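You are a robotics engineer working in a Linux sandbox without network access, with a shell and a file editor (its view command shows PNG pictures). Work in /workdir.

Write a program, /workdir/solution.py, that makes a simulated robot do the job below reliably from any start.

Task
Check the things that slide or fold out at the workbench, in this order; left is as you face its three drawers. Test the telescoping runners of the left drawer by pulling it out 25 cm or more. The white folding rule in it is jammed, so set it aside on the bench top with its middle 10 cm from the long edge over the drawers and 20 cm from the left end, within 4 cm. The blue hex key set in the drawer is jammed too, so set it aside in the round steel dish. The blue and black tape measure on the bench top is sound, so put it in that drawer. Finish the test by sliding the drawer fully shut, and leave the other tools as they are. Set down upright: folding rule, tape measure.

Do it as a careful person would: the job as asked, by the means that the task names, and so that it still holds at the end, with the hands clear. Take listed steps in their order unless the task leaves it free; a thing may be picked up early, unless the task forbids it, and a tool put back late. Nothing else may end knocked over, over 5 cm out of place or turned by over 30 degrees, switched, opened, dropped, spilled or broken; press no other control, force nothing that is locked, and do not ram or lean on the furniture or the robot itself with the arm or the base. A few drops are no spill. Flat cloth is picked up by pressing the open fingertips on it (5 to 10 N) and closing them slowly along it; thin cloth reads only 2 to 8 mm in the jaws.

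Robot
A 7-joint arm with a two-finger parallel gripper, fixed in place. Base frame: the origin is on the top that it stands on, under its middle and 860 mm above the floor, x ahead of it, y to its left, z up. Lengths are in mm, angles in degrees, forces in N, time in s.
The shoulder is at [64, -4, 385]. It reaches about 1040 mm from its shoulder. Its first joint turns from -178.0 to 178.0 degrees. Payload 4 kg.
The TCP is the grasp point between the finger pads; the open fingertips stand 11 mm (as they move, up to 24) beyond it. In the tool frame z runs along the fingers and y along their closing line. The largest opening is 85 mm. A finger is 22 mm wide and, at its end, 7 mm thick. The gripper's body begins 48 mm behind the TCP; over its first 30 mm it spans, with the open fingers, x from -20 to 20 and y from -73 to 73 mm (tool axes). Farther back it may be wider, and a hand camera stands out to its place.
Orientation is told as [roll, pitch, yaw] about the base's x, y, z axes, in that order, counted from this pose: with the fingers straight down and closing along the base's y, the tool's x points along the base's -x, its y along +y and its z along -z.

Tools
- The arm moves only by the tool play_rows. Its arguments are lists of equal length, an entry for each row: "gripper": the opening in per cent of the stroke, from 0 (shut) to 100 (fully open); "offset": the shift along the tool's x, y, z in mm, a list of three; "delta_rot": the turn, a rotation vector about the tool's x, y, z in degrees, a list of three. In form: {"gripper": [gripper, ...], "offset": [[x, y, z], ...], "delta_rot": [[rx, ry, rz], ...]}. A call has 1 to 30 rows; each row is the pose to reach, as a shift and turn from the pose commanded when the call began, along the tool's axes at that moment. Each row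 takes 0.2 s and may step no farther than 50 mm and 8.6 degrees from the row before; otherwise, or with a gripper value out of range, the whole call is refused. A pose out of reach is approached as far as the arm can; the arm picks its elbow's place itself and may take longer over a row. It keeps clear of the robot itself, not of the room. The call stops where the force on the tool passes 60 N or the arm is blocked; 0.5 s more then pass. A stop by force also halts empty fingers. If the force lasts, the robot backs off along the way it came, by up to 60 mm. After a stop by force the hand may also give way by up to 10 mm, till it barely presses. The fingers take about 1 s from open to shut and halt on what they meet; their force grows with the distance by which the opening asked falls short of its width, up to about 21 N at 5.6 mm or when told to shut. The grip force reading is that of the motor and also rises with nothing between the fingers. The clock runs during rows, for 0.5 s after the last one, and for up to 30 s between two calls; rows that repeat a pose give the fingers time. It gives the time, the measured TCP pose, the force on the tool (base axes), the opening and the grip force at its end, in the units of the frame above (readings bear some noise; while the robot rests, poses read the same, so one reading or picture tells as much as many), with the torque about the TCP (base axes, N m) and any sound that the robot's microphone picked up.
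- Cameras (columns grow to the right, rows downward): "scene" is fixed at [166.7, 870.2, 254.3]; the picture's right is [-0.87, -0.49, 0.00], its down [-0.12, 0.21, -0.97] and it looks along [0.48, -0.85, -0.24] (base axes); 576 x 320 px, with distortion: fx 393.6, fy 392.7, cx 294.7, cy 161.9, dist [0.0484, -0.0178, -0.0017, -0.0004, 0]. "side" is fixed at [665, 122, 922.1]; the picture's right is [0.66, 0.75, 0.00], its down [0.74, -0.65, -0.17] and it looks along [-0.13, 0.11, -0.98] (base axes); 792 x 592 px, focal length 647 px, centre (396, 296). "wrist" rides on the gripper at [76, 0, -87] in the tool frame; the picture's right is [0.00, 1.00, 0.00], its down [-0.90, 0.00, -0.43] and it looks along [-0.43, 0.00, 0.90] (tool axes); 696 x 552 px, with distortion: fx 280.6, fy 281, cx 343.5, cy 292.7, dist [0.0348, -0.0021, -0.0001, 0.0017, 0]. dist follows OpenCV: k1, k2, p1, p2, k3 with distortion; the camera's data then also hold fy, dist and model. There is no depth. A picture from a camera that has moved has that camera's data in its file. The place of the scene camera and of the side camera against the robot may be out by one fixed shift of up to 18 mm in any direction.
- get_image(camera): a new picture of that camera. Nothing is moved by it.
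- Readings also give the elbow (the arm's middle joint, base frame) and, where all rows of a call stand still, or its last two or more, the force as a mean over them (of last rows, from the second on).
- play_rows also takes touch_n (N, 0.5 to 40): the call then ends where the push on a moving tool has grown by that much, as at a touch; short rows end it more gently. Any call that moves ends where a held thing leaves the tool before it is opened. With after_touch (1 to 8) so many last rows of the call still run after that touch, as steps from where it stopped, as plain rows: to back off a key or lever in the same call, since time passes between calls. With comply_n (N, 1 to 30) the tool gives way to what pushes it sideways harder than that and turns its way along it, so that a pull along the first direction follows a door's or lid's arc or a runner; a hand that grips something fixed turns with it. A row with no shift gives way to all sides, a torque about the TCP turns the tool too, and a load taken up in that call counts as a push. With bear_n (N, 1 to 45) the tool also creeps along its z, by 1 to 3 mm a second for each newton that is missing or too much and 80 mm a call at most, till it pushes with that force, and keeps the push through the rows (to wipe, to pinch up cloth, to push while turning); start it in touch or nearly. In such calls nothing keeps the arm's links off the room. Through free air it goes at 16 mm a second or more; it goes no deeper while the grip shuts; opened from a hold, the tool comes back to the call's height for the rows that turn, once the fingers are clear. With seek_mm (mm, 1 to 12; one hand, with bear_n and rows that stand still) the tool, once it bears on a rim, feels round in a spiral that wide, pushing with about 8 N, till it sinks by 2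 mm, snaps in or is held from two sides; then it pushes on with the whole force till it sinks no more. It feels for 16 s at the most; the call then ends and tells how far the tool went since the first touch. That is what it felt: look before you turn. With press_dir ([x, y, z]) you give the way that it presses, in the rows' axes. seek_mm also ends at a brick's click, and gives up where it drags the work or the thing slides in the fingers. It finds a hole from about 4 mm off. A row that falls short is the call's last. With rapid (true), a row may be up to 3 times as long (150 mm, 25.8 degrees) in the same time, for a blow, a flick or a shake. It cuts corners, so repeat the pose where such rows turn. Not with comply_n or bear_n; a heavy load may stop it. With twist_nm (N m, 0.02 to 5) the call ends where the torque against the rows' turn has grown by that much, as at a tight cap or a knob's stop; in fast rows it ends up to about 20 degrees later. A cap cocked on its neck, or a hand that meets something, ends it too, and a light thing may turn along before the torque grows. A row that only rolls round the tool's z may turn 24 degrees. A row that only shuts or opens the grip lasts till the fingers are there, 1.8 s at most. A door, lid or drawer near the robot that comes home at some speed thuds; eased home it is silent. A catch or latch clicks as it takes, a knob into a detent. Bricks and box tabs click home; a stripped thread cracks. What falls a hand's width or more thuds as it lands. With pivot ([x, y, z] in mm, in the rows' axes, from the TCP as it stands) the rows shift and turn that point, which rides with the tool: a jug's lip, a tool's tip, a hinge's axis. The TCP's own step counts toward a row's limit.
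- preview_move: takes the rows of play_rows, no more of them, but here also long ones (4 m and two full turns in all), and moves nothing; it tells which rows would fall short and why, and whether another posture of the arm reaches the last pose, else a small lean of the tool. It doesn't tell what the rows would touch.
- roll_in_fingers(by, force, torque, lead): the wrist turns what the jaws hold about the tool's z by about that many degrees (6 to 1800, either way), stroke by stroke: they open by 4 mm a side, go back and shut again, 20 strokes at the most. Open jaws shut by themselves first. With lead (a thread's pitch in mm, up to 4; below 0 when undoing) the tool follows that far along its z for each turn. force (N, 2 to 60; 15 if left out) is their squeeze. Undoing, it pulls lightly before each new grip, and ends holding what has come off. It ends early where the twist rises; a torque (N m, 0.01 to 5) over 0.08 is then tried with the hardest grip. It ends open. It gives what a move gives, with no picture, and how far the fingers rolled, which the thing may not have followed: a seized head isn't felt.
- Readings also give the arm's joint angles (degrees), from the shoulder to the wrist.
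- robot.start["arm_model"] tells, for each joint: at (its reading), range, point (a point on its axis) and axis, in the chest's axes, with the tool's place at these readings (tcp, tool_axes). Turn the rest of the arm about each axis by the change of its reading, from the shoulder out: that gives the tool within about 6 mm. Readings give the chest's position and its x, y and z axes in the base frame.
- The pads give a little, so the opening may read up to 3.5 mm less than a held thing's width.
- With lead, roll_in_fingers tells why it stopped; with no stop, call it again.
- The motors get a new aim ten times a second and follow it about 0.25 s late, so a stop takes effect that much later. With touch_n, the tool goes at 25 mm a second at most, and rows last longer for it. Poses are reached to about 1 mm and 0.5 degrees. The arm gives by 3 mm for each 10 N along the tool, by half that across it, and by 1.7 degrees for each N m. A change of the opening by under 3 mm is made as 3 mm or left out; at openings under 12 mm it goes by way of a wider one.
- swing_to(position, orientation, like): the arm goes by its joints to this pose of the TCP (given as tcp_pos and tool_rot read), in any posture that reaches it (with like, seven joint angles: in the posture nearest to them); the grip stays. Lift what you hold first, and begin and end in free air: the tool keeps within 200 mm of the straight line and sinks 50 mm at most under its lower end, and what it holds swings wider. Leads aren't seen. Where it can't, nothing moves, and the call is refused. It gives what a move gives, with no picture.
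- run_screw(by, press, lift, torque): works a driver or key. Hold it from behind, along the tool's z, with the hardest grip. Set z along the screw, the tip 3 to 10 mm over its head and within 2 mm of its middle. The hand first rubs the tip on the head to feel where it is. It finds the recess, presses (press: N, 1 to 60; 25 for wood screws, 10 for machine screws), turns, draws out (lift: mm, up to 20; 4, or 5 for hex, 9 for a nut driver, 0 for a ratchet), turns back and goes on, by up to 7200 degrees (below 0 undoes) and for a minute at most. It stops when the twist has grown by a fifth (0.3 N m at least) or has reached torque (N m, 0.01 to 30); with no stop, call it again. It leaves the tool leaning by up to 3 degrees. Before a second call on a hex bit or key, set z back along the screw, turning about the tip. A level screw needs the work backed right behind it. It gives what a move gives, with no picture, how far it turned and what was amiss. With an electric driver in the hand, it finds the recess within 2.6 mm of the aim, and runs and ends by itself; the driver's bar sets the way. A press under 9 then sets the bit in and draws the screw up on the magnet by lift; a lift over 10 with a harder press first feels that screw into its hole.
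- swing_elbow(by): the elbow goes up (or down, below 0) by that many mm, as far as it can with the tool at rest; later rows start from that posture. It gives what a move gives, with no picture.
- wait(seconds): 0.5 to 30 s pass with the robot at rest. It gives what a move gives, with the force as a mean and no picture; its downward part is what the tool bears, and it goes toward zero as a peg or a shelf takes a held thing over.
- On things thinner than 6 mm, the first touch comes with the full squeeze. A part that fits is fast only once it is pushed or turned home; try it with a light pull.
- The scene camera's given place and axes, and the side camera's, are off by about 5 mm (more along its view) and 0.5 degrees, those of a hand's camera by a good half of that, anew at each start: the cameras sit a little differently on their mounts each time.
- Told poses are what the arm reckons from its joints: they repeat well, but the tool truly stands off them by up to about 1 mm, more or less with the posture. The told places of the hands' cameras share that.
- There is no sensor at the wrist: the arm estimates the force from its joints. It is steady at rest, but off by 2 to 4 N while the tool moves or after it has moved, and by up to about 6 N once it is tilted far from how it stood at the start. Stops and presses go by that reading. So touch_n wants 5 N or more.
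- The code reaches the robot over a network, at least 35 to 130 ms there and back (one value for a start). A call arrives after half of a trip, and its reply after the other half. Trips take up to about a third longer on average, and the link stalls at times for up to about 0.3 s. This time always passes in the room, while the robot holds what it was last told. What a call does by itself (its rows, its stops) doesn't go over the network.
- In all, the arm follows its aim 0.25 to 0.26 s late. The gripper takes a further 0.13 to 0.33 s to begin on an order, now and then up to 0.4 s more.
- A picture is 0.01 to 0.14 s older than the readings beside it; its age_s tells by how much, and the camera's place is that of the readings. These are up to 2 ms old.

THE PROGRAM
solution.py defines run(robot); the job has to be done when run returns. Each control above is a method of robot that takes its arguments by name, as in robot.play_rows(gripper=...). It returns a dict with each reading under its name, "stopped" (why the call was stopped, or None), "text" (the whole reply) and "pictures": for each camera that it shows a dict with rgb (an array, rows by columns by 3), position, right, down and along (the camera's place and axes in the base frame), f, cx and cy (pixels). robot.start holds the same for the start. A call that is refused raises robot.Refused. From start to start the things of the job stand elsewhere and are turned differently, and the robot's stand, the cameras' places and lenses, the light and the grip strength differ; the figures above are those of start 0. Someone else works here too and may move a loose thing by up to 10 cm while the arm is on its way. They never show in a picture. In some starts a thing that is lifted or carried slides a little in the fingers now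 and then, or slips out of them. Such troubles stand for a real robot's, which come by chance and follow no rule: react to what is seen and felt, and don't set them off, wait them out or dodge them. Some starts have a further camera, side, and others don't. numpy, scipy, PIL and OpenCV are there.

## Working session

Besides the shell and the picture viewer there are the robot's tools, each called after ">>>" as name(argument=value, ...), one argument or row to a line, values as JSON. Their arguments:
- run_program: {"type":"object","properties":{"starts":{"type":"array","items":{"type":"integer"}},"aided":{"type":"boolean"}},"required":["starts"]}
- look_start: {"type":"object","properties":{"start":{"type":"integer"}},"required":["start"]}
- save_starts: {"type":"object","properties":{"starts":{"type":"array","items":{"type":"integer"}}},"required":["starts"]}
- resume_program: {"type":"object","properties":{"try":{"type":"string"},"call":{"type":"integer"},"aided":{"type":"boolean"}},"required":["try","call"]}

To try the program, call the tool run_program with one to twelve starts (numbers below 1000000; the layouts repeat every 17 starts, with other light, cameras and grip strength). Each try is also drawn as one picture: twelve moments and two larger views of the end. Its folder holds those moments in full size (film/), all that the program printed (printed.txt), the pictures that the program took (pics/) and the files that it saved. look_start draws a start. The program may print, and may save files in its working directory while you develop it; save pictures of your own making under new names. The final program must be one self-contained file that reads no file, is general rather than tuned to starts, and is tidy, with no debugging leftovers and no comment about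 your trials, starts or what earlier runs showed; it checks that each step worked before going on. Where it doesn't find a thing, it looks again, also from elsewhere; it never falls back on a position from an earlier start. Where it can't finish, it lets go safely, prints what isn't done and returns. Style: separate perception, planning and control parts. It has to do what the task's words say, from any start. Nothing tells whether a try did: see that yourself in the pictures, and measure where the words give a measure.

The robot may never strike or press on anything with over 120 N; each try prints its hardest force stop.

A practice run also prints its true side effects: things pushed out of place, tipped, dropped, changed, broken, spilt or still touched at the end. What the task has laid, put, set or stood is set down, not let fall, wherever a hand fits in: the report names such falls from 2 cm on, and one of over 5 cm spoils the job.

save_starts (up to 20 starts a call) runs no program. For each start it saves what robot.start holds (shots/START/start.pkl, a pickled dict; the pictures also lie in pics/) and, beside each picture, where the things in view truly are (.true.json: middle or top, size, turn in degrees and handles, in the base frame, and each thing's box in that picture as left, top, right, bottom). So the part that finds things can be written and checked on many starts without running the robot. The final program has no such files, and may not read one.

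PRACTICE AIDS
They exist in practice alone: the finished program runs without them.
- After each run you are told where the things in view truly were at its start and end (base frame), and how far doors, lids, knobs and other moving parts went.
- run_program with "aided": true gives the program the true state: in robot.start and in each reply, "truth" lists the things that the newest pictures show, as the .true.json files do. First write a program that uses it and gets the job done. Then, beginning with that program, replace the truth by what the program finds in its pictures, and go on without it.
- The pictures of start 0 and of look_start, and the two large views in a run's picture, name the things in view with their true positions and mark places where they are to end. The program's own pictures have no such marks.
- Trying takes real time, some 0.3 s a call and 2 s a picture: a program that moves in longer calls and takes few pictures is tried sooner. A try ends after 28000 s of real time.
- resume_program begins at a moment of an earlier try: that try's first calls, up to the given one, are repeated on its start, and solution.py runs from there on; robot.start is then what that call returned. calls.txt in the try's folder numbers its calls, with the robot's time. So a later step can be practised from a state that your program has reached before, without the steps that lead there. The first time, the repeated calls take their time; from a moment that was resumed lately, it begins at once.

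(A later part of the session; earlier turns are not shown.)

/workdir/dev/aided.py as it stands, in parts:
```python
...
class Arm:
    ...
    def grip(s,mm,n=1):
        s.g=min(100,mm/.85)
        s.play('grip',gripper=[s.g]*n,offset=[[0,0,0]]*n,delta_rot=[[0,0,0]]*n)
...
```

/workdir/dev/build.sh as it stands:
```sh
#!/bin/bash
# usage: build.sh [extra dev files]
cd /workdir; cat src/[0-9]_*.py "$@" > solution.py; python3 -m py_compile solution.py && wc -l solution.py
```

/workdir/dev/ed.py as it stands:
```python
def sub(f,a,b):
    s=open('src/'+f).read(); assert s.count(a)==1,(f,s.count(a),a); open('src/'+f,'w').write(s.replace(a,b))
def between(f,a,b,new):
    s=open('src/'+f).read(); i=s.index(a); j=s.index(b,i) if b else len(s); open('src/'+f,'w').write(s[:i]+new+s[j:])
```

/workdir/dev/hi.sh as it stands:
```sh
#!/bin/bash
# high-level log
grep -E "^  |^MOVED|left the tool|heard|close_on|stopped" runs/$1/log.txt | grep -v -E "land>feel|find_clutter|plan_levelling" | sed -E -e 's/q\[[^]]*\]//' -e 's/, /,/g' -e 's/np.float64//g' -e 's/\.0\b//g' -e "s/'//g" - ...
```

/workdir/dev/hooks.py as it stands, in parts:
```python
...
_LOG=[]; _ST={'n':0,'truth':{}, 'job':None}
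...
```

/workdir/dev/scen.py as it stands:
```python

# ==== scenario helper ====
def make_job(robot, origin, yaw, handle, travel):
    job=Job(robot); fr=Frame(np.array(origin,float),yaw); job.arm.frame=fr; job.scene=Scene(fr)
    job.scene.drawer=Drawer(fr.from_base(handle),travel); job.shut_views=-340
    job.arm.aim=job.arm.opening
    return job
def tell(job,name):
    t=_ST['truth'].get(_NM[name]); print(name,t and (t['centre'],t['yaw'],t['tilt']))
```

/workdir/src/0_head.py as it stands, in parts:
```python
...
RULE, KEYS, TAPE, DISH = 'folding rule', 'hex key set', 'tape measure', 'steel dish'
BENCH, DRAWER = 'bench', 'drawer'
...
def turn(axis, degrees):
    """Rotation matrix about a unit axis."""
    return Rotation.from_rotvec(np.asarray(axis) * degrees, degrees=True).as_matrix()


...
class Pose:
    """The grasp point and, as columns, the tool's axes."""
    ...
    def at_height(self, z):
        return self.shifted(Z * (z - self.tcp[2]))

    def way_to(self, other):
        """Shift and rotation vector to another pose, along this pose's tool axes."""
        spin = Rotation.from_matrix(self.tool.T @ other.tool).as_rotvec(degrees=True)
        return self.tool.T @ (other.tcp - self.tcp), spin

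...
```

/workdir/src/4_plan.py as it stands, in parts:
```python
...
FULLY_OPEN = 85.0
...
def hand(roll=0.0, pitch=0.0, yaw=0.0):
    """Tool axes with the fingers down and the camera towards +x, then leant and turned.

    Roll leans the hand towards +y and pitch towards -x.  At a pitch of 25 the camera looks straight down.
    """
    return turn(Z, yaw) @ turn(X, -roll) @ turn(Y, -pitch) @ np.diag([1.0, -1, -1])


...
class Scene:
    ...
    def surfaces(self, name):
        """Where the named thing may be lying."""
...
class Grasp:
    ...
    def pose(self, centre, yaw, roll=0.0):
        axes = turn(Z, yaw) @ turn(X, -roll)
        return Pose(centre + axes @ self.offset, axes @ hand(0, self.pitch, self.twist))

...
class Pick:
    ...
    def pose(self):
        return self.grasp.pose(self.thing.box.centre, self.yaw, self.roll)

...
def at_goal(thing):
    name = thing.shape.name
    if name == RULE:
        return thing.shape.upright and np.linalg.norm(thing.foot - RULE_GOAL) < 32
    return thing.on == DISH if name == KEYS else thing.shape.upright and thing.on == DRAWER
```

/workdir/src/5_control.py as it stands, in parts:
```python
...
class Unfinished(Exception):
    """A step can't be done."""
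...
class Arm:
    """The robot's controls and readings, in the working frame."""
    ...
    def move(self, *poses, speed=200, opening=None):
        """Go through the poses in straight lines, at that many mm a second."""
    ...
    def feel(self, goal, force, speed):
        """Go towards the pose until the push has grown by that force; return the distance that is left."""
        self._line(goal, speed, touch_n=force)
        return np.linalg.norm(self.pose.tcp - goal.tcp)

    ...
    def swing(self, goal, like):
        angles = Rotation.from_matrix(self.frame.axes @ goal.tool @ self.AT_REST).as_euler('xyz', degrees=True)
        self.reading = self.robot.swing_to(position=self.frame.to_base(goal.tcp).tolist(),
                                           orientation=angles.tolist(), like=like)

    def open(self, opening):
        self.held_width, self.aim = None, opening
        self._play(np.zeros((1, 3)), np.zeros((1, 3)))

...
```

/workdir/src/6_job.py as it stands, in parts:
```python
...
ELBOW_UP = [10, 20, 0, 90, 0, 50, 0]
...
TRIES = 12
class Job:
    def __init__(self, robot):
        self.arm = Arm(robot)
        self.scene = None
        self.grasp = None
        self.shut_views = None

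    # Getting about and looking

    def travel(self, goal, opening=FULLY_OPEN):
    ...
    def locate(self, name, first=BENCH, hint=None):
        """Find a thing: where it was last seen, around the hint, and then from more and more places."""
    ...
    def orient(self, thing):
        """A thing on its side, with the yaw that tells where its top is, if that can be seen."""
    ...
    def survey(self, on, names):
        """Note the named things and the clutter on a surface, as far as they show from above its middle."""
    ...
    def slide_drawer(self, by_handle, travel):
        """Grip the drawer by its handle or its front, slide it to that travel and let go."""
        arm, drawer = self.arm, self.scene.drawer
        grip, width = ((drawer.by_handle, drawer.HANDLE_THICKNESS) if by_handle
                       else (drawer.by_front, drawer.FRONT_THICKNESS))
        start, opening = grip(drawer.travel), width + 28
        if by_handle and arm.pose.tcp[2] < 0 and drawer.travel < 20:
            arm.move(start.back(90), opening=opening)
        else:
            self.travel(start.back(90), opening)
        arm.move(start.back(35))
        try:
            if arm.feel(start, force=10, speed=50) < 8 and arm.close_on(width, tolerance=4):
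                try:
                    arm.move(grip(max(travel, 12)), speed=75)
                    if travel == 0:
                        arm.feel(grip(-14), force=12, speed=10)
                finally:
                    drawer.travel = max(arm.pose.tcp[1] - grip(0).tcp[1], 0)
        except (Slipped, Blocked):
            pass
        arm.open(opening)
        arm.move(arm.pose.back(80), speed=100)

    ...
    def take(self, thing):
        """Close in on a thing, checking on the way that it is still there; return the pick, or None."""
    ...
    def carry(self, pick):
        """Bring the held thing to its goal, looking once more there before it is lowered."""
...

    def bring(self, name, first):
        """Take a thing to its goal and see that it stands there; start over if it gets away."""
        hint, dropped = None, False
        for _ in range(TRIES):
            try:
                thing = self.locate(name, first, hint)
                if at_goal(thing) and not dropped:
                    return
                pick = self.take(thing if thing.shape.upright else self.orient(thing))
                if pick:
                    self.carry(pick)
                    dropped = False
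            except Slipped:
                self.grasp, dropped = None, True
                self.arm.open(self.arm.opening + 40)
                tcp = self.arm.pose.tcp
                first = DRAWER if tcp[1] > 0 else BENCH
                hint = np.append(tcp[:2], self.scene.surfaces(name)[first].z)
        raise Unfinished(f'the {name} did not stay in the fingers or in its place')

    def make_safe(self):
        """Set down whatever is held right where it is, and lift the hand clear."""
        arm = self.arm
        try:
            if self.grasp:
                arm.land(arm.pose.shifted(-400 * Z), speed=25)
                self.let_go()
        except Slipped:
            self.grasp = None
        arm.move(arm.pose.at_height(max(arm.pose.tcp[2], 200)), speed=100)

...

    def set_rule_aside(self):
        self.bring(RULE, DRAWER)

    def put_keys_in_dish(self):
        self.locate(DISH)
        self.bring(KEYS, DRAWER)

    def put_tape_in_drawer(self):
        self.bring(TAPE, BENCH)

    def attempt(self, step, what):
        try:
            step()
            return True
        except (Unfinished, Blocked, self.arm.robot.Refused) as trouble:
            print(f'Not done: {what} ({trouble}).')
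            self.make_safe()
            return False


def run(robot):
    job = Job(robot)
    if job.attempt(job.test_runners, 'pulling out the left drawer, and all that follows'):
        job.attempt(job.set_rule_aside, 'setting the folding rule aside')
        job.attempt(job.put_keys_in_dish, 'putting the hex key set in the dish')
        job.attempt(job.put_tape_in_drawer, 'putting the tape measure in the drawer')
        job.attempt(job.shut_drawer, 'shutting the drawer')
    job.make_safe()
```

```bash
cd /workdir && python3 - <<'E'
exec(open('dev/ed.py').read())
sub('6_job.py','''                    arm.move(grip(max(travel, 12)), speed=75)
                    if travel == 0:
                        arm.feel(grip(-14), force=12, speed=10)''','''                    arm.move(grip(max(travel, 10)), speed=75)
                    if travel == 0:
                        arm.feel(grip(-14), force=12, speed=5)''')
between('6_job.py','    def bring(self','    def make_safe','''    def bring(self, name, first):
        """Take a thing to its goal and see that it stands there; start over if it gets away."""
        hint = None
        for _ in range(TRIES):
            try:
                if name == KEYS:
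                    self.locate(DISH)
                thing = self.locate(name, first, hint)
                if at_goal(thing) and name not in self.dropped:
                    return
                pick = self.take(thing if thing.shape.upright else self.orient(thing))
                if pick:
                    self.carry(pick)
                    self.dropped.discard(name)
            except Slipped:
                self.grasp = None
                self.dropped.add(name)
                self.arm.open(FULLY_OPEN / 2)
                tcp = self.arm.pose.tcp
                first = DRAWER if tcp[1] > 0 else BENCH
                hint = np.append(tcp[:2], self.scene.surfaces(name)[first].z)
        raise Unfinished(f'the {name} did not stay in the fingers or in its place')

''')
between('6_job.py','    def set_rule_aside',None,'''    def set_rule_aside(self):
        self.bring(RULE, DRAWER)

    def put_keys_in_dish(self):
        self.bring(KEYS, DRAWER)

    def put_tape_in_drawer(self):
        if TAPE not in self.scene.things or self.scene.things[TAPE].on != DRAWER:
            self.survey(DRAWER, ())
        self.bring(TAPE, BENCH)

    def attempt(self, step, what):
        """Do a step and note whether it worked; where it did not, leave the hand empty and clear."""
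        try:
            step()
            self.undone.pop(what, None)
        except (Unfinished, Blocked, self.arm.robot.Refused) as trouble:
            self.undone[what] = trouble
            self.make_safe()
        return what not in self.undone


def run(robot):
    job = Job(robot)
    if job.attempt(job.test_runners, 'pulling out the left drawer, and all that follows'):
        # The second round finds the things in their places, or mends what has changed meanwhile.
        for _ in range(2):
            job.attempt(job.set_rule_aside, 'setting the folding rule aside')
            job.attempt(job.put_keys_in_dish, 'putting the hex key set in the dish')
            job.attempt(job.put_tape_in_drawer, 'putting the tape measure in the drawer')
        job.attempt(job.shut_drawer, 'shutting the drawer')
    job.make_safe()
    for what, trouble in job.undone.items():
        print(f'Not done: {what} ({trouble}).')
''')
sub('6_job.py',"        self.shut_views = None\n","        self.shut_views = None\n        self.dropped = set()\n        self.undone = {}\n")
E
cat > dev/inject.py <<'E'

# ==== drop injection ====
import random as _rnd
_INJ={}
_move=Arm.move
def _inj_move(s,*poses,**k):
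    job=_ST['job']
    if 'rng' not in _INJ:
        r=_INJ['rng']=_rnd.Random(int(abs(s.robot.start['tcp_pos'][0]*10+s.robot.start['tcp_pos'][1]*1000))+_SEED); _INJ['todo']=set(_DROP)
    r=_INJ['rng']
    if job.grasp and job.grasp.shape.name in _INJ['todo'] and k.get('speed')==110 and len(poses)>=2:
        name=job.grasp.shape.name; _INJ['todo'].discard(name)
        f=r.choice([0,0,0.2,0.8,1]) if name!=TAPE else r.choice([0.1,0.8,1,1])
        p=Pose(poses[0].tcp*(1-f)+poses[-1].tcp*f,poses[0].tool); _move(s,poses[0],p,**k)
        a=r.choice([-1,1])*r.uniform(*_TILT)
        _move(s,Pose(p.tcp+15*Z,p.tool@turn(X,a)),**k)
        w=s.held_width; s.open(w+14); s.open(w+14); _move(s,Pose(p.tcp+15*Z,p.tool)); s.open(0)
        _LOG.append(f'  INJECT {name} f={f} tilt {a:.0f}'); raise Slipped
    return _move(s,*poses,**k)
Arm.move=_inj_move
E
echo "_DROP=(RULE,TAPE);_SEED=0;_TILT=(20,35)" > dev/cfg.py; dev/build.sh dev/hooks.py dev/inject.py dev/cfg.py
cat > dev/sum.py <<'E'
import sys,glob,re
for d in sorted(glob.glob(f'runs/{sys.argv[1]}_*'),key=lambda s:int(s.split('start')[1])):
    try: L=open(d+'/log.txt').read().split('\n')
    except: print(d,'no log'); continue
    sc={}
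    for l in L:
        m=re.search(r'find_thing (\w+).* score ([\d.]+).*ERR (\d+)',l)
        if m: a=sc.setdefault(m[1],[2,0]); a[0]=min(a[0],float(m[2])); a[1]=max(a[1],int(m[3]))
    rolls=[re.search(r"'roll': (-?\d+)",l)[1] for l in L if 'plan_pick {' in l]
    print(d[5:],' '.join(f'{k[:4]} {v[0]:.2f}/{v[1]}' for k,v in sc.items()),'rolls',','.join(rolls),'THUD' if any('slide_drawer' in l and 'heard' in l for l in L) else '')
    for i,l in enumerate(L):
        nxt=next((x for x in L[i:] if 'find_thing' in x and 'steel' not in x),'')
        tr=nxt[nxt.find('true'):][:50].replace('.0','')
        if 'NONE' in l or 'print_contrast' in l or 'tape_yaw' in l or 'plan_goal None' in l or (l.startswith('MOVED') and 'take>' in ''.join(L[i:i+2])): print('    ',l.strip().replace('.0,',',')[:110])
        elif 'INJECT' in l: print('    ',l.strip(),'->',tr)
        elif 'left the tool' in l: print('     SLIP',' '.join(l.split(' ')[:5])[-70:],'->',tr)
        elif re.match(r'\d',l) and 'force on the tool changed' not in l and 'heard' not in l and not re.search(r'q\[.*\]\s*$',l): print('     STOP',l[:60],l[l.rfind('] ',0,-3):][:120])
E
```

```text
1272 solution.py
```

>>> run_program(
  starts=[21,22,25,28,31,32],
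  aided=true,
)

```text
start 21: the program ran to its end; ended at 414 s after 291 calls; force stops 0; side effects: tape tipped; tape was dropped, not set down; tape measure was let fall 27 cm into its place; picture: runs/018_start21/film.png
truly, at the start (base frame, mm): left bench drawer middle [630.0, -66.0, -130.0], slid to 0.0 (shut 0.0, open 330.0); steel parts dish middle [520.0, 0.0, 21.0], turned 180.0 degrees; tape measure middle [680.0, -80.0, 33.0], turned 180.0 degrees; marking pencil middle [481.0, -300.0, 4.0], turned 176.0 degrees; drill chuck middle [519.0, -442.0, 165.0], turned to 0.0 degrees (shut 0.0, open 360.0); drill direction switch middle [617.0, -424.0, 140.0], slid to 0.0 (shut 0.0, open 8.0); short perch rail middle [260.0, -185.0, 19.0], turned -179.0 degrees; drill trigger middle [588.0, -432.0, 121.0], slid to -0.0 (shut 0.0, open 8.0); cordless drill middle [604.0, -430.0, 96.0], turned -172.0 degrees; perch foot with nails middle [760.0, -280.0, 34.0], turned -90.0 degrees; sanding block middle [270.0, -335.0, 15.0], turned 174.0 degrees
truly, at the end (base frame, mm): left bench drawer middle [630.0, -66.0, -130.0], slid to -0.0 (shut 0.0, open 330.0); folding rule middle [768.0, 38.0, 17.0], turned -180.0 degrees; hex key set middle [518.0, -1.0, 28.0], turned -180.0 degrees; steel parts dish middle [520.0, 0.0, 21.0], turned 180.0 degrees; tape measure middle [586.0, -176.0, -145.0], turned 145.0 degrees
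truly, parts that move: left bench drawer slides from 0 (shut) to 330 (open) mm: 0 at the start, 0 to 295.7 on the way, -0 at the end; drill chuck turns from 0 (shut) to 360 (open) degrees: 0 at the start, 0 to 0 on the way, 0 at the end; drill direction switch slides from 0 (shut) to 8 (open) mm: 0 at the start, 0 to 0 on the way, 0 at the end; drill trigger slides from 0 (shut) to 8 (open) mm: -0 at the start, -0 to -0 on the way, -0 at the end; right nail slides from 0 (shut) to 24 (open) mm: 0 at the start, 0 to 0 on the way, 0 at the end; left nail slides from 0 (shut) to 24 (open) mm: 0 at the start, 0 to 0 on the way, 0 at the end; right screw slides from 0 (shut) to 28 (open) mm: 0 at the start, 0 to 0 on the way, 0 at the end; middle bench drawer slides from 0 (shut) to 330 (open) mm: 0 at the start, 0 to 0 on the way, 0 at the end
Not done: putting the tape measure in the drawer (the tape measure was not found).
Not done: shutting the drawer (the drawer stands open by 4 mm).
slips 1 pics 62 []

start 22: the program ran to its end; ended at 445 s after 273 calls; force stops 0; side effects: tape was dropped, not set down; tape measure was let fall 23 cm into its place; picture: runs/018_start22/film.png
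truly, at the start (base frame, mm): left bench drawer middle [630.0, -66.0, -130.0], slid to 0.0 (shut 0.0, open 330.0); steel parts dish middle [520.0, 0.0, 21.0], turned 180.0 degrees; tape measure middle [680.0, -80.0, 33.0], turned 180.0 degrees; perch foot with nails middle [760.0, -280.0, 34.0], turned -90.0 degrees; right nail middle [738.0, -362.0, 82.0], slid to 0.0 (shut 0.0, open 24.0); marking pencil middle [481.0, -300.0, 4.0], turned 176.0 degrees; left nail middle [782.0, -362.0, 82.0], slid to 0.0 (shut 0.0, open 24.0); cordless drill middle [604.0, -430.0, 96.0], turned -172.0 degrees; perch foot with screws middle [890.0, -280.0, 34.0], turned -90.0 degrees; short perch rail middle [260.0, -185.0, 19.0], turned -179.0 degrees; sanding block middle [270.0, -335.0, 15.0], turned 174.0 degrees
truly, at the end (base frame, mm): left bench drawer middle [630.0, -66.0, -130.0], slid to 0.0 (shut 0.0, open 330.0); folding rule middle [769.0, 38.0, 17.0], turned 0.0 degrees; hex key set middle [522.0, -1.0, 28.0], turned 180.0 degrees; steel parts dish middle [520.0, 0.0, 21.0], turned 180.0 degrees; tape measure middle [540.0, -46.0, -128.0], turned -180.0 degrees
truly, parts that move: left bench drawer slides from 0 (shut) to 330 (open) mm: 0 at the start, 0 to 300.3 on the way, 0 at the end; right nail slides from 0 (shut) to 24 (open) mm: 0 at the start, 0 to 0 on the way, 0 at the end; left nail slides from 0 (shut) to 24 (open) mm: 0 at the start, 0 to 0 on the way, 0 at the end; right screw slides from 0 (shut) to 28 (open) mm: 0 at the start, 0 to 0 on the way, 0 at the end; middle bench drawer slides from 0 (shut) to 330 (open) mm: 0 at the start, 0 to 0 on the way, 0 at the end
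slips 0 pics 40 []

start 25: the program ran to its end; ended at 489 s after 326 calls; force stops 0; side effects: none; picture: runs/018_start25/film.png
truly, at the start (base frame, mm): left bench drawer middle [630.0, -66.0, -130.0], slid to 0.0 (shut 0.0, open 330.0); steel parts dish middle [520.0, 0.0, 21.0], turned 180.0 degrees; tape measure middle [680.0, -80.0, 33.0], turned 180.0 degrees; drill direction switch middle [617.0, -424.0, 140.0], slid to 0.0 (shut 0.0, open 8.0); drill chuck middle [520.0, -441.0, 165.0], turned to 0.0 degrees (shut 0.0, open 360.0); marking pencil middle [481.0, -300.0, 4.0], turned 176.0 degrees; drill trigger middle [589.0, -432.0, 121.0], slid to -0.0 (shut 0.0, open 8.0); right nail middle [738.0, -362.0, 82.0], slid to 0.0 (shut 0.0, open 24.0); perch foot with nails middle [760.0, -280.0, 34.0], turned -90.0 degrees; cordless drill middle [604.0, -429.0, 96.0], turned -172.0 degrees; left nail middle [782.0, -362.0, 82.0], slid to 0.0 (shut 0.0, open 24.0); short perch rail middle [260.0, -185.0, 19.0], turned -179.0 degrees; right screw middle [868.0, -362.0, 83.0], slid to 0.0 (shut 0.0, open 28.0); perch foot with screws middle [890.0, -280.0, 34.0], turned -90.0 degrees
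truly, at the end (base frame, mm): left bench drawer middle [630.0, -66.0, -130.0], slid to 0.0 (shut 0.0, open 330.0); folding rule middle [766.0, 34.0, 17.0], turned 180.0 degrees; hex key set middle [520.0, -2.0, 28.0], turned 180.0 degrees; steel parts dish middle [520.0, 0.0, 21.0], turned 180.0 degrees; tape measure middle [537.0, -47.0, -128.0], turned -90.0 degrees
truly, parts that move: left bench drawer slides from 0 (shut) to 330 (open) mm: 0 at the start, 0 to 303.5 on the way, 0 at the end; drill direction switch slides from 0 (shut) to 8 (open) mm: 0 at the start, 0 to 0 on the way, 0 at the end; drill chuck turns from 0 (shut) to 360 (open) degrees: 0 at the start, 0 to 0 on the way, 0 at the end; drill trigger slides from 0 (shut) to 8 (open) mm: -0 at the start, -0 to -0 on the way, -0 at the end; right nail slides from 0 (shut) to 24 (open) mm: 0 at the start, 0 to 0 on the way, 0 at the end; left nail slides from 0 (shut) to 24 (open) mm: 0 at the start, 0 to 0 on the way, 0 at the end; right screw slides from 0 (shut) to 28 (open) mm: 0 at the start, 0 to 0 on the way, 0 at the end; left screw slides from 0 (shut) to 28 (open) mm: 0 at the start, 0 to 0 on the way, 0 at the end
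slips 1 pics 53 []

start 28: the program ran to its end; ended at 399 s after 247 calls; force stops 0; side effects: folding rule was let fall 5 cm into its place; picture: runs/018_start28/film.png
truly, at the start (base frame, mm): left bench drawer middle [630.0, -66.0, -130.0], slid to 0.0 (shut 0.0, open 330.0); steel parts dish middle [520.0, 0.0, 21.0], turned 180.0 degrees; tape measure middle [680.0, -80.0, 33.0], turned 180.0 degrees
truly, at the end (base frame, mm): left bench drawer middle [630.0, -66.0, -130.0], slid to 0.0 (shut 0.0, open 330.0); folding rule middle [774.0, 38.0, 17.0], turned -179.0 degrees; hex key set middle [519.0, 1.0, 28.0], turned -179.0 degrees; steel parts dish middle [520.0, 0.0, 21.0], turned 180.0 degrees; tape measure middle [541.0, -27.0, -128.0], turned -90.0 degrees
truly, parts that move: left bench drawer slides from 0 (shut) to 330 (open) mm: 0 at the start, 0 to 295.8 on the way, 0 at the end; right nail slides from 0 (shut) to 24 (open) mm: 0 at the start, 0 to 0 on the way, 0 at the end; left nail slides from 0 (shut) to 24 (open) mm: 0 at the start, 0 to 0 on the way, 0 at the end; right screw slides from 0 (shut) to 28 (open) mm: 0 at the start, 0 to 0 on the way, 0 at the end; drill chuck turns from 0 (shut) to 360 (open) degrees: 0 at the start, 0 to 0 on the way, 0 at the end; drill trigger slides from 0 (shut) to 8 (open) mm: -0 at the start, -0 to -0 on the way, -0 at the end; middle bench drawer slides from 0 (shut) to 330 (open) mm: 0 at the start, 0 to 0 on the way, 0 at the end
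slips 0 pics 38 []

start 31: the program ran to its end; ended at 337 s after 219 calls; force stops 0; side effects: tape was dropped, not set down; tape measure was let fall 24 cm into its place; picture: runs/018_start31/film.png
truly, at the start (base frame, mm): left bench drawer middle [580.0, -66.0, -130.0], slid to 0.0 (shut 0.0, open 330.0); steel parts dish middle [470.0, 0.0, 21.0], turned 180.0 degrees; tape measure middle [630.0, -80.0, 33.0], turned 180.0 degrees; perch foot with nails middle [710.0, -280.0, 34.0], turned -90.0 degrees; marking pencil middle [431.0, -300.0, 4.0], turned 176.0 degrees; right nail middle [688.0, -362.0, 82.0], slid to 0.0 (shut 0.0, open 24.0); left nail middle [732.0, -362.0, 82.0], slid to 0.0 (shut 0.0, open 24.0); short perch rail middle [210.0, -185.0, 19.0], turned -179.0 degrees
truly, at the end (base frame, mm): left bench drawer middle [580.0, -66.0, -130.0], slid to -0.0 (shut 0.0, open 330.0); folding rule middle [721.0, 37.0, 17.0], turned -180.0 degrees; hex key set middle [471.0, 0.0, 28.0], turned -180.0 degrees; steel parts dish middle [470.0, 0.0, 21.0], turned 180.0 degrees; tape measure middle [490.0, -47.0, -128.0], turned -89.0 degrees
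truly, parts that move: left bench drawer slides from 0 (shut) to 330 (open) mm: 0 at the start, 0 to 298.5 on the way, -0 at the end; right nail slides from 0 (shut) to 24 (open) mm: 0 at the start, 0 to 0 on the way, 0 at the end; left nail slides from 0 (shut) to 24 (open) mm: 0 at the start, 0 to 0 on the way, 0 at the end; right screw slides from 0 (shut) to 28 (open) mm: 0 at the start, 0 to 0 on the way, 0 at the end; left screw slides from 0 (shut) to 28 (open) mm: 0 at the start, 0 to 0 on the way, 0 at the end; drill chuck turns from 0 (shut) to 360 (open) degrees: 0 at the start, 0 to 0 on the way, 0 at the end; drill trigger slides from 0 (shut) to 8 (open) mm: -0 at the start, -0 to -0 on the way, -0 at the end; middle bench drawer slides from 0 (shut) to 330 (open) mm: 0 at the start, 0 to 0 on the way, 0 at the end
slips 0 pics 34 []

start 32: the program ran to its end; ended at 356 s after 241 calls; force stops 0; side effects: none; picture: runs/018_start32/film.png
truly, at the start (base frame, mm): left bench drawer middle [630.0, -66.0, -130.0], slid to 0.0 (shut 0.0, open 330.0); workbench top [170.0, -245.0, 0.0], turned 180.0 degrees; steel parts dish middle [520.0, 0.0, 21.0], turned 180.0 degrees; tape measure middle [680.0, -80.0, 33.0], turned 180.0 degrees; marking pencil middle [481.0, -300.0, 4.0], turned 176.0 degrees; drill chuck middle [519.0, -442.0, 165.0], turned to 0.0 degrees (shut 0.0, open 360.0); drill direction switch middle [617.0, -424.0, 140.0], slid to 0.0 (shut 0.0, open 8.0); drill trigger middle [588.0, -432.0, 121.0], slid to -0.0 (shut 0.0, open 8.0); perch foot with nails middle [760.0, -280.0, 34.0], turned -90.0 degrees; short perch rail middle [260.0, -185.0, 19.0], turned -179.0 degrees; right nail middle [738.0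, -362.0, 82.0], slid to 0.0 (shut 0.0, open 24.0); cordless drill middle [604.0, -430.0, 96.0], turned -172.0 degrees; sanding block middle [270.0, -335.0, 15.0], turned 174.0 degrees
truly, at the end (base frame, mm): left bench drawer middle [630.0, -66.0, -130.0], slid to -0.0 (shut 0.0, open 330.0); folding rule middle [771.0, 39.0, 17.0], turned 180.0 degrees; workbench top [170.0, -245.0, 0.0], turned 180.0 degrees; hex key set middle [524.0, 1.0, 28.0], turned 180.0 degrees; steel parts dish middle [520.0, 0.0, 21.0], turned 180.0 degrees; tape measure middle [540.0, -27.0, -128.0], turned 90.0 degrees
truly, parts that move: left bench drawer slides from 0 (shut) to 330 (open) mm: 0 at the start, 0 to 301.1 on the way, -0 at the end; drill chuck turns from 0 (shut) to 360 (open) degrees: 0 at the start, 0 to 0 on the way, 0 at the end; drill direction switch slides from 0 (shut) to 8 (open) mm: 0 at the start, 0 to 0 on the way, 0 at the end; drill trigger slides from 0 (shut) to 8 (open) mm: -0 at the start, -0 to -0 on the way, -0 at the end; right nail slides from 0 (shut) to 24 (open) mm: 0 at the start, 0 to 0 on the way, 0 at the end; left nail slides from 0 (shut) to 24 (open) mm: 0 at the start, 0 to 0 on the way, 0 at the end; right screw slides from 0 (shut) to 28 (open) mm: 0 at the start, 0 to 0 on the way, 0 at the end; middle bench drawer slides from 0 (shut) to 330 (open) mm: 0 at the start, 0 to 0 on the way, 0 at the end
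slips 0 pics 39 []
```

```bash
cd /workdir && python3 dev/sum.py 018
```

```text
018_start21 stee 0.84/5 tape 0.74/11 fold 0.85/4 hex 0.77/7 rolls -4,0,0,0 
     SLIP 75.1 et_rule_aside>bring>carry>_inj_move>move [690.7, 330.9, 35.0] -> true ([692, 335, -144], -176, 0) ERR 2 [1.
     INJECT tape measure f=0.8 tilt -22 -> true ([586, 120, -145], 145, 90) ERR 5 [0.
     find_thing tape measure NONE true ([586, 120, -145.0], 145, 90) [0.2s]
     find_thing tape measure NONE true ([586, 120, -145.0], 145, 90) [0.1s]
     find_thing tape measure NONE true ([586, 120, -145.0], 145, 90) [0.8s]
     find_thing tape measure NONE true ([586, 120, -145.0], 145, 90) [0.2s]
     find_thing tape measure NONE true ([586, 120, -145.0], 145, 90) [0.2s]
     find_thing tape measure NONE true ([586, 120, -145.0], 145, 90) [0.2s]
     find_thing tape measure NONE true ([586, 120, -145.0], 145, 90) [0.5s]
     find_thing tape measure NONE true ([586, 120, -145.0], 145, 90) [0.7s]
     find_thing tape measure NONE true ([586, 120, -145.0], 145, 90) [0.7s]
     find_thing tape measure NONE true ([586, 120, -145.0], 145, 90) [0.8s]
     find_thing tape measure NONE true ([586, 120, -145.0], 145, 90) [0.7s]
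     find_thing tape measure NONE true ([586, 120, -145.0], 145, 90) [0.7s]
     find_thing tape measure NONE true ([586, 120, -145.0], 145, 90) [0.7s]
     find_thing tape measure NONE true ([586, 120, -145.0], 145, 90) [0.7s]
     find_thing tape measure NONE true ([586, 120, -145.0], 145, 90) [0.7s]
     find_thing tape measure NONE true ([586, 120, -145.0], 145, 90) [0.7s]
     find_thing tape measure NONE true ([586, 120, -145.0], 145, 90) [0.6s]
     find_thing tape measure NONE true ([586, 120, -145.0], 145, 90) [0.2s]
     find_thing tape measure NONE true ([586, 120, -145.0], 145, 90) [0.2s]
     find_thing tape measure NONE true ([586, 120, -145.0], 145, 90) [0.2s]
     find_thing tape measure NONE true ([586, 120, -145.0], 145, 90) [0.4s]
018_start22 stee 0.85/4 tape 0.86/6 fold 0.85/4 hex 0.77/4 rolls -6,0,0,0,-90,0,0,0 THUD
     INJECT folding rule f=1 tilt 26 -> true ([766, 63, 9], -175, 90) ERR 3 [4.5s]
     print_contrast 0.0034 [0.0s]
     find_thing folding rule NONE true ([697, 328, -152.0], -20, 90) [0.4s]
     print_contrast 0.018 [0.0s]
     INJECT tape measure f=1 tilt -27 -> true ([601, 254, -128], -148, 1) ERR 6 [0.
018_start25 stee 0.87/3 tape 0.63/5 fold 0.70/4 hex 0.80/3 rolls -4,0,0,-90,0,0,0,0,0,0,0,-90,-90 
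     INJECT folding rule f=1 tilt 34 -> true ([776, 21, 9], -177, 90) ERR 4 [4.1s]
     SLIP 115.7 et_rule_aside>bring>carry>_inj_move>move [714.1, 52.4, 122.2] -> true ([733, 48, 9], 150, 90) ERR 3 [4.5s]
     print_contrast 0.01 [0.0s]
     INJECT tape measure f=1 tilt 27 -> true ([531, 343, -145], -172, 90) ERR 2 [0
     tape_yaw -165.0 [0.0s]
     tape_yaw -165.0 [0.0s]
     tape_yaw -165.0 [0.0s]
     tape_yaw -168.0 [0.0s]
     tape_yaw -180.0 [0.0s]
     tape_yaw -171.0 [0.0s]
     tape_yaw -171.0 [0.0s]
018_start28 stee 0.68/2 tape 0.72/5 fold 0.76/7 hex 0.81/3 rolls -4,0,-90,0,0,0,-90,-90 
     INJECT folding rule f=0.8 tilt -30 -> true ([755, 61, 9], 169, 90) ERR 4 [4s]
     print_contrast 0.0142 [0.0s]
     INJECT tape measure f=1 tilt 30 -> true ([560, 368, -145], 175, 90) ERR 2 [0.
     tape_yaw 171.0 [0.0s]
     tape_yaw -177.0 [0.0s]
     tape_yaw -177.0 [0.0s]
018_start31 stee 0.86/4 tape 0.86/2 fold 0.81/2 hex 0.81/4 rolls -4,0,0,0,0,-90 
     INJECT folding rule f=0 tilt -23 -> true ([638, 320, -144], 176, 0) ERR 2 [1.5
     INJECT tape measure f=0.8 tilt 21 -> true ([530, 255, -145], 175, 90) ERR 2 [0.
     tape_yaw 174.0 [0.0s]
     tape_yaw -177.0 [0.0s]
018_start32 stee 0.84/3 tape 0.72/4 fold 0.80/4 hex 0.77/8 rolls -4,0,0,0,0,0,-90,-90 
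     INJECT folding rule f=1 tilt 27 -> true ([773, 54, 17], -179, 0) ERR 3 [4s]
     INJECT tape measure f=1 tilt -31 -> true ([542, 210, -145], -160, 90) ERR 4 [0
     tape_yaw 21.0 [0.0s]
     tape_yaw -180.0 [0.0s]
     tape_yaw -180.0 [0.0s]
```

```bash
cd /workdir && dev/hi.sh 018_start22 | grep -A22 "INJECT fold" | cut -c1-125; echo; dev/hi.sh 018_start25 | grep -A48 "INJECT tape" | grep -v "plan_pick None" | grep -v "^MOVED" | cut -c1-125
```

```text
  INJECT folding rule f=1 tilt 26
  folding rule on bench up=False [769,63,8] yaw 5 score 0.95 true ([766,63,9],-175,90) ERR 3
  folding rule on bench up=False [769,63,8] yaw 5 score 0.96 true ([766,63,9],-175,90) ERR 3
  plan_pick None
  plan_pick {roll: 0,yaw: 5,pitch: 15,off: [0,0,23],op: (62)}
  folding rule on bench up=False [768,64,8] yaw 5 score 0.85 true ([766,63,9],-175,90) ERR 2
113.4 close_on>open [767.4,62.5,31.3] [0,14.8,-175.2] F[1.1,0.6,1.7] op 33.9   
  plan_goal ([-320,-46,0],(-90))
  folding rule on bench up=False [653,95,8] yaw -90 score 0.98 true ([650,93,9],90,90) ERR 4
  print_contrast 0.0034
  plan_pick None
  plan_pick {roll: 0,yaw: -90,pitch: 15,off: [0,0,23],op: (62)}
  folding rule on bench up=False [650,90,8] yaw -90 score 0.94 true ([650,93,9],90,90) ERR 3
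154.9 close_on>open [652.4,95.4,32.1] [-0.1,15.1,89.9] F[1,0.3,2.1] op 33.9   
  plan_goal ([-320,-46,0],(90))
  folding rule NONE true ([697,328,-152],-20,90)
  folding rule on drawer up=False [701,328,-152] yaw -21 score 0.94 true ([697,328,-152],-20,90) ERR 4
  folding rule on drawer up=False [699,329,-152] yaw -20 score 0.98 true ([697,328,-152],-20,90) ERR 2
  plan_pick None
  plan_pick {roll: 0,yaw: -20,pitch: 15,off: [0,0,23],op: (62)}
  folding rule on drawer up=False [700,328,-152] yaw -19 score 0.95 true ([697,328,-152],-20,90) ERR 3
207.5 close_on>open [698.4,328.3,-128.3] [-0.1,15.1,160.3] F[-0.1,-0.6,1.3] op 33.9   
  plan_goal ([-320,-46,0],(-90))

  INJECT tape measure f=1 tilt 27
  tape measure on drawer up=False [532,344,-141] yaw 0 score 0.81 true ([531,343,-145],-172,90) ERR 2
  tape measure on drawer up=False [532,345,-141] yaw 0 score 0.65 true ([531,343,-145],-172,90) ERR 2
  tape_yaw -165
  plan_pick {roll: 0,yaw: 105,pitch: 15,off: [0,0,10],op: 85}
  tape measure on drawer up=False [534,347,-141] yaw 0 score 0.80 true ([531,343,-145],-172,90) ERR 5
  tape measure on drawer up=False [532,345,-141] yaw 0 score 0.63 true ([531,343,-145],-172,90) ERR 2
  tape_yaw -165
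  plan_pick {roll: 0,yaw: 105,pitch: 15,off: [0,0,10],op: 85}
  tape measure on drawer up=False [534,346,-141] yaw 0 score 0.74 true ([531,343,-145],-172,90) ERR 5
  tape measure on drawer up=False [532,345,-141] yaw 0 score 0.64 true ([531,343,-145],-172,90) ERR 2
  tape_yaw -165
  plan_pick {roll: 0,yaw: 105,pitch: 15,off: [0,0,10],op: 85}
  tape measure on drawer up=False [534,347,-141] yaw 0 score 0.80 true ([531,343,-145],-172,90) ERR 5
  tape measure on drawer up=False [532,345,-141] yaw 0 score 0.66 true ([531,343,-145],-172,90) ERR 2
  tape_yaw -168
  plan_pick {roll: 0,yaw: 102,pitch: 15,off: [0,0,10],op: 85}
  tape measure on drawer up=False [534,347,-141] yaw 0 score 0.81 true ([531,343,-145],-172,90) ERR 5
  tape measure on drawer up=False [532,345,-141] yaw 0 score 0.67 true ([531,343,-145],-172,90) ERR 2
  tape_yaw -180
  plan_pick {roll: 0,yaw: 90,pitch: 15,off: [0,0,10],op: 85}
  tape measure on drawer up=False [532,346,-141] yaw 0 score 0.84 true ([531,343,-145],-172,90) ERR 4
360.5 close_on>open [532.3,344.8,-129.9] [-0.2,15.2,-90.1] F[-1.1,0,1.3] op 72   
  plan_goal ([-600,-46,0],(90))
  tape measure on bench up=False [371,91,16] yaw 0 score 0.79 true ([368,89,16],-172,90) ERR 4
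  tape_yaw -171
  plan_pick {roll: -90,yaw: -171,pitch: -25,off: [0,9,3],op: 85}
  tape measure on bench up=False [373,91,16] yaw 0 score 0.70 true ([368,89,16],-172,90) ERR 5
  tape_yaw -171
  plan_pick {roll: -90,yaw: -171,pitch: -25,off: [0,9,3],op: 85}
407.7 close_on>open [372.3,94.5,25.2] [0.3,65,99.3] F[1.2,3.2,2.7] op 72   
  plan_goal ([-431,120,-156],np.int64(-90))
  tape measure on drawer up=True [536,256,-123] yaw -90 score 0.97 true ([537,256,-128],-90,1) ERR 1
  folding rule on bench up=True [767,33,17] yaw 0 score 0.82 true ([766,34,17],180,0) ERR 1
  steel dish on bench up=True [522,-1,21] yaw 0 score 0.98 true ([520,0,21],180,0) ERR 3
  hex key set on steel dish up=True [522,-3,28] yaw 0 score 0.81 true ([520,-2,28],180,0) ERR 2
  tape measure on drawer up=True [536,257,-123] yaw -90 score 0.95 true ([537,256,-128],-90,1) ERR 1
454 close_on>open [520.4,424.3,-45.8] [-0.2,15.1,-180] F[-1.6,2.1,0.8] op 18   
468.3 close_on>open [600.6,303.8,-103.8] [49.4,32.9,-147.2] F[2,2.4,0.5] op 10   
474.3 slide_drawer>feel [600.7,173.4,-104.3] [56,29,-143.7] F[0.3,0.2,-0.9] op 10  stopped in row 15 TOUCH
  find_handle [631.3,169.5,-105.9]
```

```bash
cd /workdir && C='sed -E -e s/,\ /,/g -e s/^([0-9.]+)\ [^\ ]*>([a-z_]+>[a-z_]+)\ /\1\ \2\ /'; f(){ sed -E -e 's/, /,/g' -e 's/\.0\b//g' -e 's/^([0-9.]+) [^ ]*>([a-z_]+>[a-z_]+) /\1 \2 /' -e 's/: the force on the tool changed.*/ TOUCH/' | cut -c1-150; }; grep -A14 "^154.9" runs/018_start22/log.txt | f; echo; grep -m1 -A12 "tape_yaw -165" runs/018_start25/log.txt | f; echo;  grep -m1 -A12 "tape_yaw -171" runs/018_start25/log.txt | f; grep -m1 -A11 "tape_yaw -177" runs/018_start28/log.txt | f | tail -5
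```

```text
154.9 close_on>open [652.4,95.4,32.1] [-0.1,15.1,89.9] F[1,0.3,2.1] op 33.9 q[12,68,-11,66,-149,-55,54]  
  plan_levelling [[-317,-43,38],[-317,-43,40]] [0.0s]
155.7 _inj_move>move [653.3,94.6,36.8] [-0.1,15.1,90.3] F[0.5,1.7,-0.5] op 33.9 q[11,68,-11,66,-149,-55,55]  
156.5 _inj_move>move [653.2,95.4,40.7] [-0.1,15.1,90.4] F[-0.8,0.3,-1.3] op 33.9 q[11,67,-11,66,-149,-56,55]  
  plan_goal ([-320,-46,0],np.float64(90)) [0.1s]
157.8 _inj_move>move [653.1,95.4,105.7] [0,15.1,90.4] F[-1.1,0.7,-1.4] op 33.9 q[11,61,-12,66,-151,-61,57]  
161 _inj_move>move [652.5,94.5,107.5] [-0.1,14.8,179.6] F[-0.6,2.3,-1.1] op 33.9 q[-9,56,-33,90,-125,-36,126]  
163.7 _inj_move>move [651,92.9,106.5] [-0.2,15.2,-130.7] F[-0.8,0.7,1] op 33.9 q[-31,88,-89,85,-90,-74,175]  
164.5 _inj_move>move [650.9,93.1,106.8] [-0.2,15.2,-130.6] F[-0.9,0.6,1] op 33.9 q[-31,88,-89,85,-91,-74,175]  
165.5 land>feel [649.9,94.6,104.1] [0.3,14.9,-129.6] F[-0.2,0.9,1.9] op 33.9 q[-30,91,-93,85,-87,-78,175]  
166.5 land>feel [649.1,93.9,104] [0.3,14.9,-129.6] F[-0.8,2.5,1.5] op 33.9 q[-30,90,-90,86,-89,-76,175]  
167.5 land>feel [649.3,93.8,103.5] [0.3,14.9,-129.6] F[-0.2,3,1.2] op 33.9 q[-30,91,-92,85,-88,-77,175]  
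168.5 land>feel [647.3,95.6,100.8] [0.9,14.9,-128.6] F[0.2,1.6,2.1] op 33.9 q[-30,91,-92,86,-87,-77,175]  
169.4 land>feel [647.5,94.3,100.3] [0.9,14.9,-128.6] F[0.6,1,2.5] op 33.9 q[-31,89,-89,86,-89,-74,175]  
170.7 land>feel [647.3,94.8,100] [0.9,14.9,-128.6] F[0.9,0.8,1.9] op 33.9 q[-31,90,-90,86,-88,-75,175]  

  tape_yaw -165 [0.0s]
  plan_pick None [0.0s]
  plan_pick {'roll': 0,'yaw': 105,'pitch': 15,'off': [0,0,10],'op': 85} [0.0s]
284.4 _inj_move>move [475.1,343.2,4.7] [0,24.7,179.7] F[-0.2,-0.1,-1.4] op 85.2 q[46,61,-6,104,-84,-23,38]  
285.9 _inj_move>move [508.7,327,5] [0.1,15.2,-179.9] F[-0.3,-1,1.4] op 85.2 q[29,63,-20,95,-108,-29,77]  
289.2 _inj_move>move [532.8,313.7,4.5] [0,15,-101.7] F[1.3,0.2,1.9] op 85.2 q[-7,90,-72,90,-89,-57,176]  
290 _inj_move>move [532.6,313.9,4.6] [0,15,-101.7] F[1.2,0,1.7] op 85.2 q[-7,90,-72,90,-89,-57,175]  
290.9 _inj_move>move [532.6,313.9,4.6] [0,15,-101.7] F[1.4,0.2,1.8] op 85.2 q[-7,90,-72,90,-89,-57,175]  
PIC v30 ape_in_drawer>bring>take>sight>look>look
  find_thing tape measure on drawer up=False [534,347,-141] yaw 0 score 0.80 true ([531,343,-145],-172,90) ERR 5 [0.2s]
292 take>feel [532.8,313.7,3.6] [0,15.1,-101.7] F[-0.6,-0.9,-0.1] op 85.2 q[-8,91,-74,90,-88,-59,175]  
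292.8 take>open [532.5,313.9,3.3] [0,15,-101.7] F[-0.7,-1,-0.5] op 85.2 q[-8,91,-74,90,-88,-59,175]  
294.4 _inj_move>move [528.5,293.2,81] [0.2,15.1,-101.8] F[-1.8,-1.5,-0.5] op 85.2 q[-12,91,-88,94,-87,-73,176]  

  tape_yaw -171 [0.0s]
  plan_pick {'roll': -90,'yaw': -171,'pitch': -25,'off': [0,9,3],'op': 85} [0.0s]
383.7 _inj_move>move [350.9,90.7,149.6] [1.1,17.9,-129] F[1.6,-1.3,1.7] op 85.2 q[-43,68,-86,145,-83,-60,124]  
384.6 _inj_move>move [352.1,90.7,149.6] [1.1,17.9,-129.5] F[-0.1,-2,1.9] op 85.2 q[-43,68,-86,145,-83,-60,124]  
385.4 _inj_move>move [353.2,92,150.4] [1.4,17.7,-130.3] F[-1.1,-2,0.7] op 85.2 q[-42,68,-86,145,-83,-60,122]  
386.2 _inj_move>move [354.6,92.1,150.2] [1.4,17.6,-131.1] F[-1.4,-2.6,-0.3] op 85.2 q[-41,68,-86,145,-83,-61,121]  
387 take>feel [355.6,92.4,149.2] [1.4,17.6,-131.7] F[-1.5,-2,1.5] op 85.2 q[-41,68,-86,145,-82,-62,120]  
387.8 take>open [355.5,92.3,149.2] [1.5,17.6,-131.6] F[-1.5,-1.8,1.8] op 85.2 q[-41,68,-86,145,-82,-62,120]  
389.6 _inj_move>move [332.7,72.2,244.7] [1.9,17.8,-131.6] F[-0.6,-0.4,1] op 85.2 q[-55,57,-107,142,-110,-62,136]  
391.8 _inj_move>move [329.3,77.4,245.4] [1.9,19.6,-145.5] F[-1.3,0.6,0.9] op 85.2 q[-62,24,-88,145,-119,-26,137]  
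392.7 _inj_move>move [329.6,78.1,243.7] [1.9,19.6,-146] F[-0.8,-0.2,-1.1] op 85.2 q[-60,21,-84,145,-123,-22,142]  
PIC v45 wer>bring>locate>inspect>sight>look>look
  find_thing tape measure on bench up=False [373,91,16] yaw 0 score 0.70 true ([368,89,16],-172,90) ERR 5 [0.1s]
296 take>open [353.9,91.7,148.7] [1.7,17.4,-130.5] F[-0.1,-0.4,1.7] op 85.1 q[-41,68,-86,145,-83,-62,121]  
297.6 _inj_move>move [331.6,71.5,244.3] [1.9,17.5,-130.5] F[-0.3,1,1.1] op 85.1 q[-56,57,-107,141,-110,-62,138]  
299.6 _inj_move>move [327.5,76,244.9] [2.1,19.3,-143.3] F[-1.4,-0.9,-0.4] op 85.1 q[-62,25,-88,145,-120,-25,141]  
300.4 _inj_move>move [328,77.1,243.8] [2.2,19.4,-143.8] F[-1.1,-0.2,1.4] op 85.1 q[-61,21,-84,145,-125,-21,147]  
PIC v30 wer>bring>locate>inspect>sight>look>look
```

```bash
cd /workdir && grep -E " 157\.8 " runs/018_start22/calls.txt; cat > dev/s4.py <<'E'
def _run(robot):
    job=make_job(robot,[970,140,0],0.,[630,167.3,-108.2],296); arm=job.arm; arm.aim=0
    p=arm.pose; poses=[Pose(p.tcp,hand(0,15,0)),Pose(p.tcp,hand(0,15,90)),Pose(p.tcp-70*Z,hand(0,15,90))]
    for ps in (poses[:1],poses):
        sh,sp=zip(*[p.way_to(q) for q in ps])
        r=robot.r.preview_move(gripper=[0]*len(ps),offset=np.array(sh).tolist(),delta_rot=np.array(sp).tolist())
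        print({k:v for k,v in r.items() if k!='pictures'})
    arm.move(*poses[:2]); print({k:v for k,v in arm.reading.items() if k in('text','stopped')}, list(arm.reading))
    arm.move(arm.pose.at_height(250)); print(arm.reading['tcp_pos'],arm.reading['joint angles'])
    arm.swing(poses[1].at_height(250),ELBOW_UP); print(arm.reading['text'])
    print([(j['range']) for j in robot.start.get('arm_model',{}).get('joints',[])] if 'arm_model' in robot.start else '')
E
dev/build.sh dev/hooks.py dev/scen.py dev/s4.py
python3 - <<'E'
import glob,re,numpy as np
for d in sorted(glob.glob('/workdir/runs/009_*')):
    q=np.array([eval(m) for m in re.findall(r'q(\[[^]]*\])',open(d+'/log.txt').read())])[1:]
    print(d[-2:],q.min(0)[2:],q.max(0)[2:])
E
```

```text
94 157.8 s play_rows
1271 solution.py
21 [-28.  46.   5. -21. -94.] [ 49. 139.  43.  69.  -5.]
22 [-27.  46.   2. -21. -93.] [ 48. 139.  40.  70.  -5.]
23 [-22.  47.   1. -22. -93.] [ 53. 140.  44.  70.  -5.]
24 [-25.  47.  -2. -19. -93.] [ 50. 138.  40.  70.  -6.]
25 [-25.  48.   1. -21. -93.] [ 51. 140.  41.  70.  -4.]
26 [-26.  47.  -3. -21. -93.] [ 50. 140.  40.  70.  -5.]
27 [-54.  37.   1. -20. -94.] [ 46. 139.  50.  69.  47.]
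28 [-24.  26.  -5. -21. -93.] [ 52. 140.  38.  69.  -5.]
29 [-24.  46.   2. -20. -94.] [ 53. 139.  41.  71.  -6.]
30 [-39.  45.  12. -25. -94.] [ 42. 139.  70.  70.  -5.]
31 [-30.  61. -52. -24. -95.] [ 77. 145.  46.  68.  57.]
32 [ -86.   46. -101. -102.  -94.] [ 41. 145.  44.  70. 144.]
```

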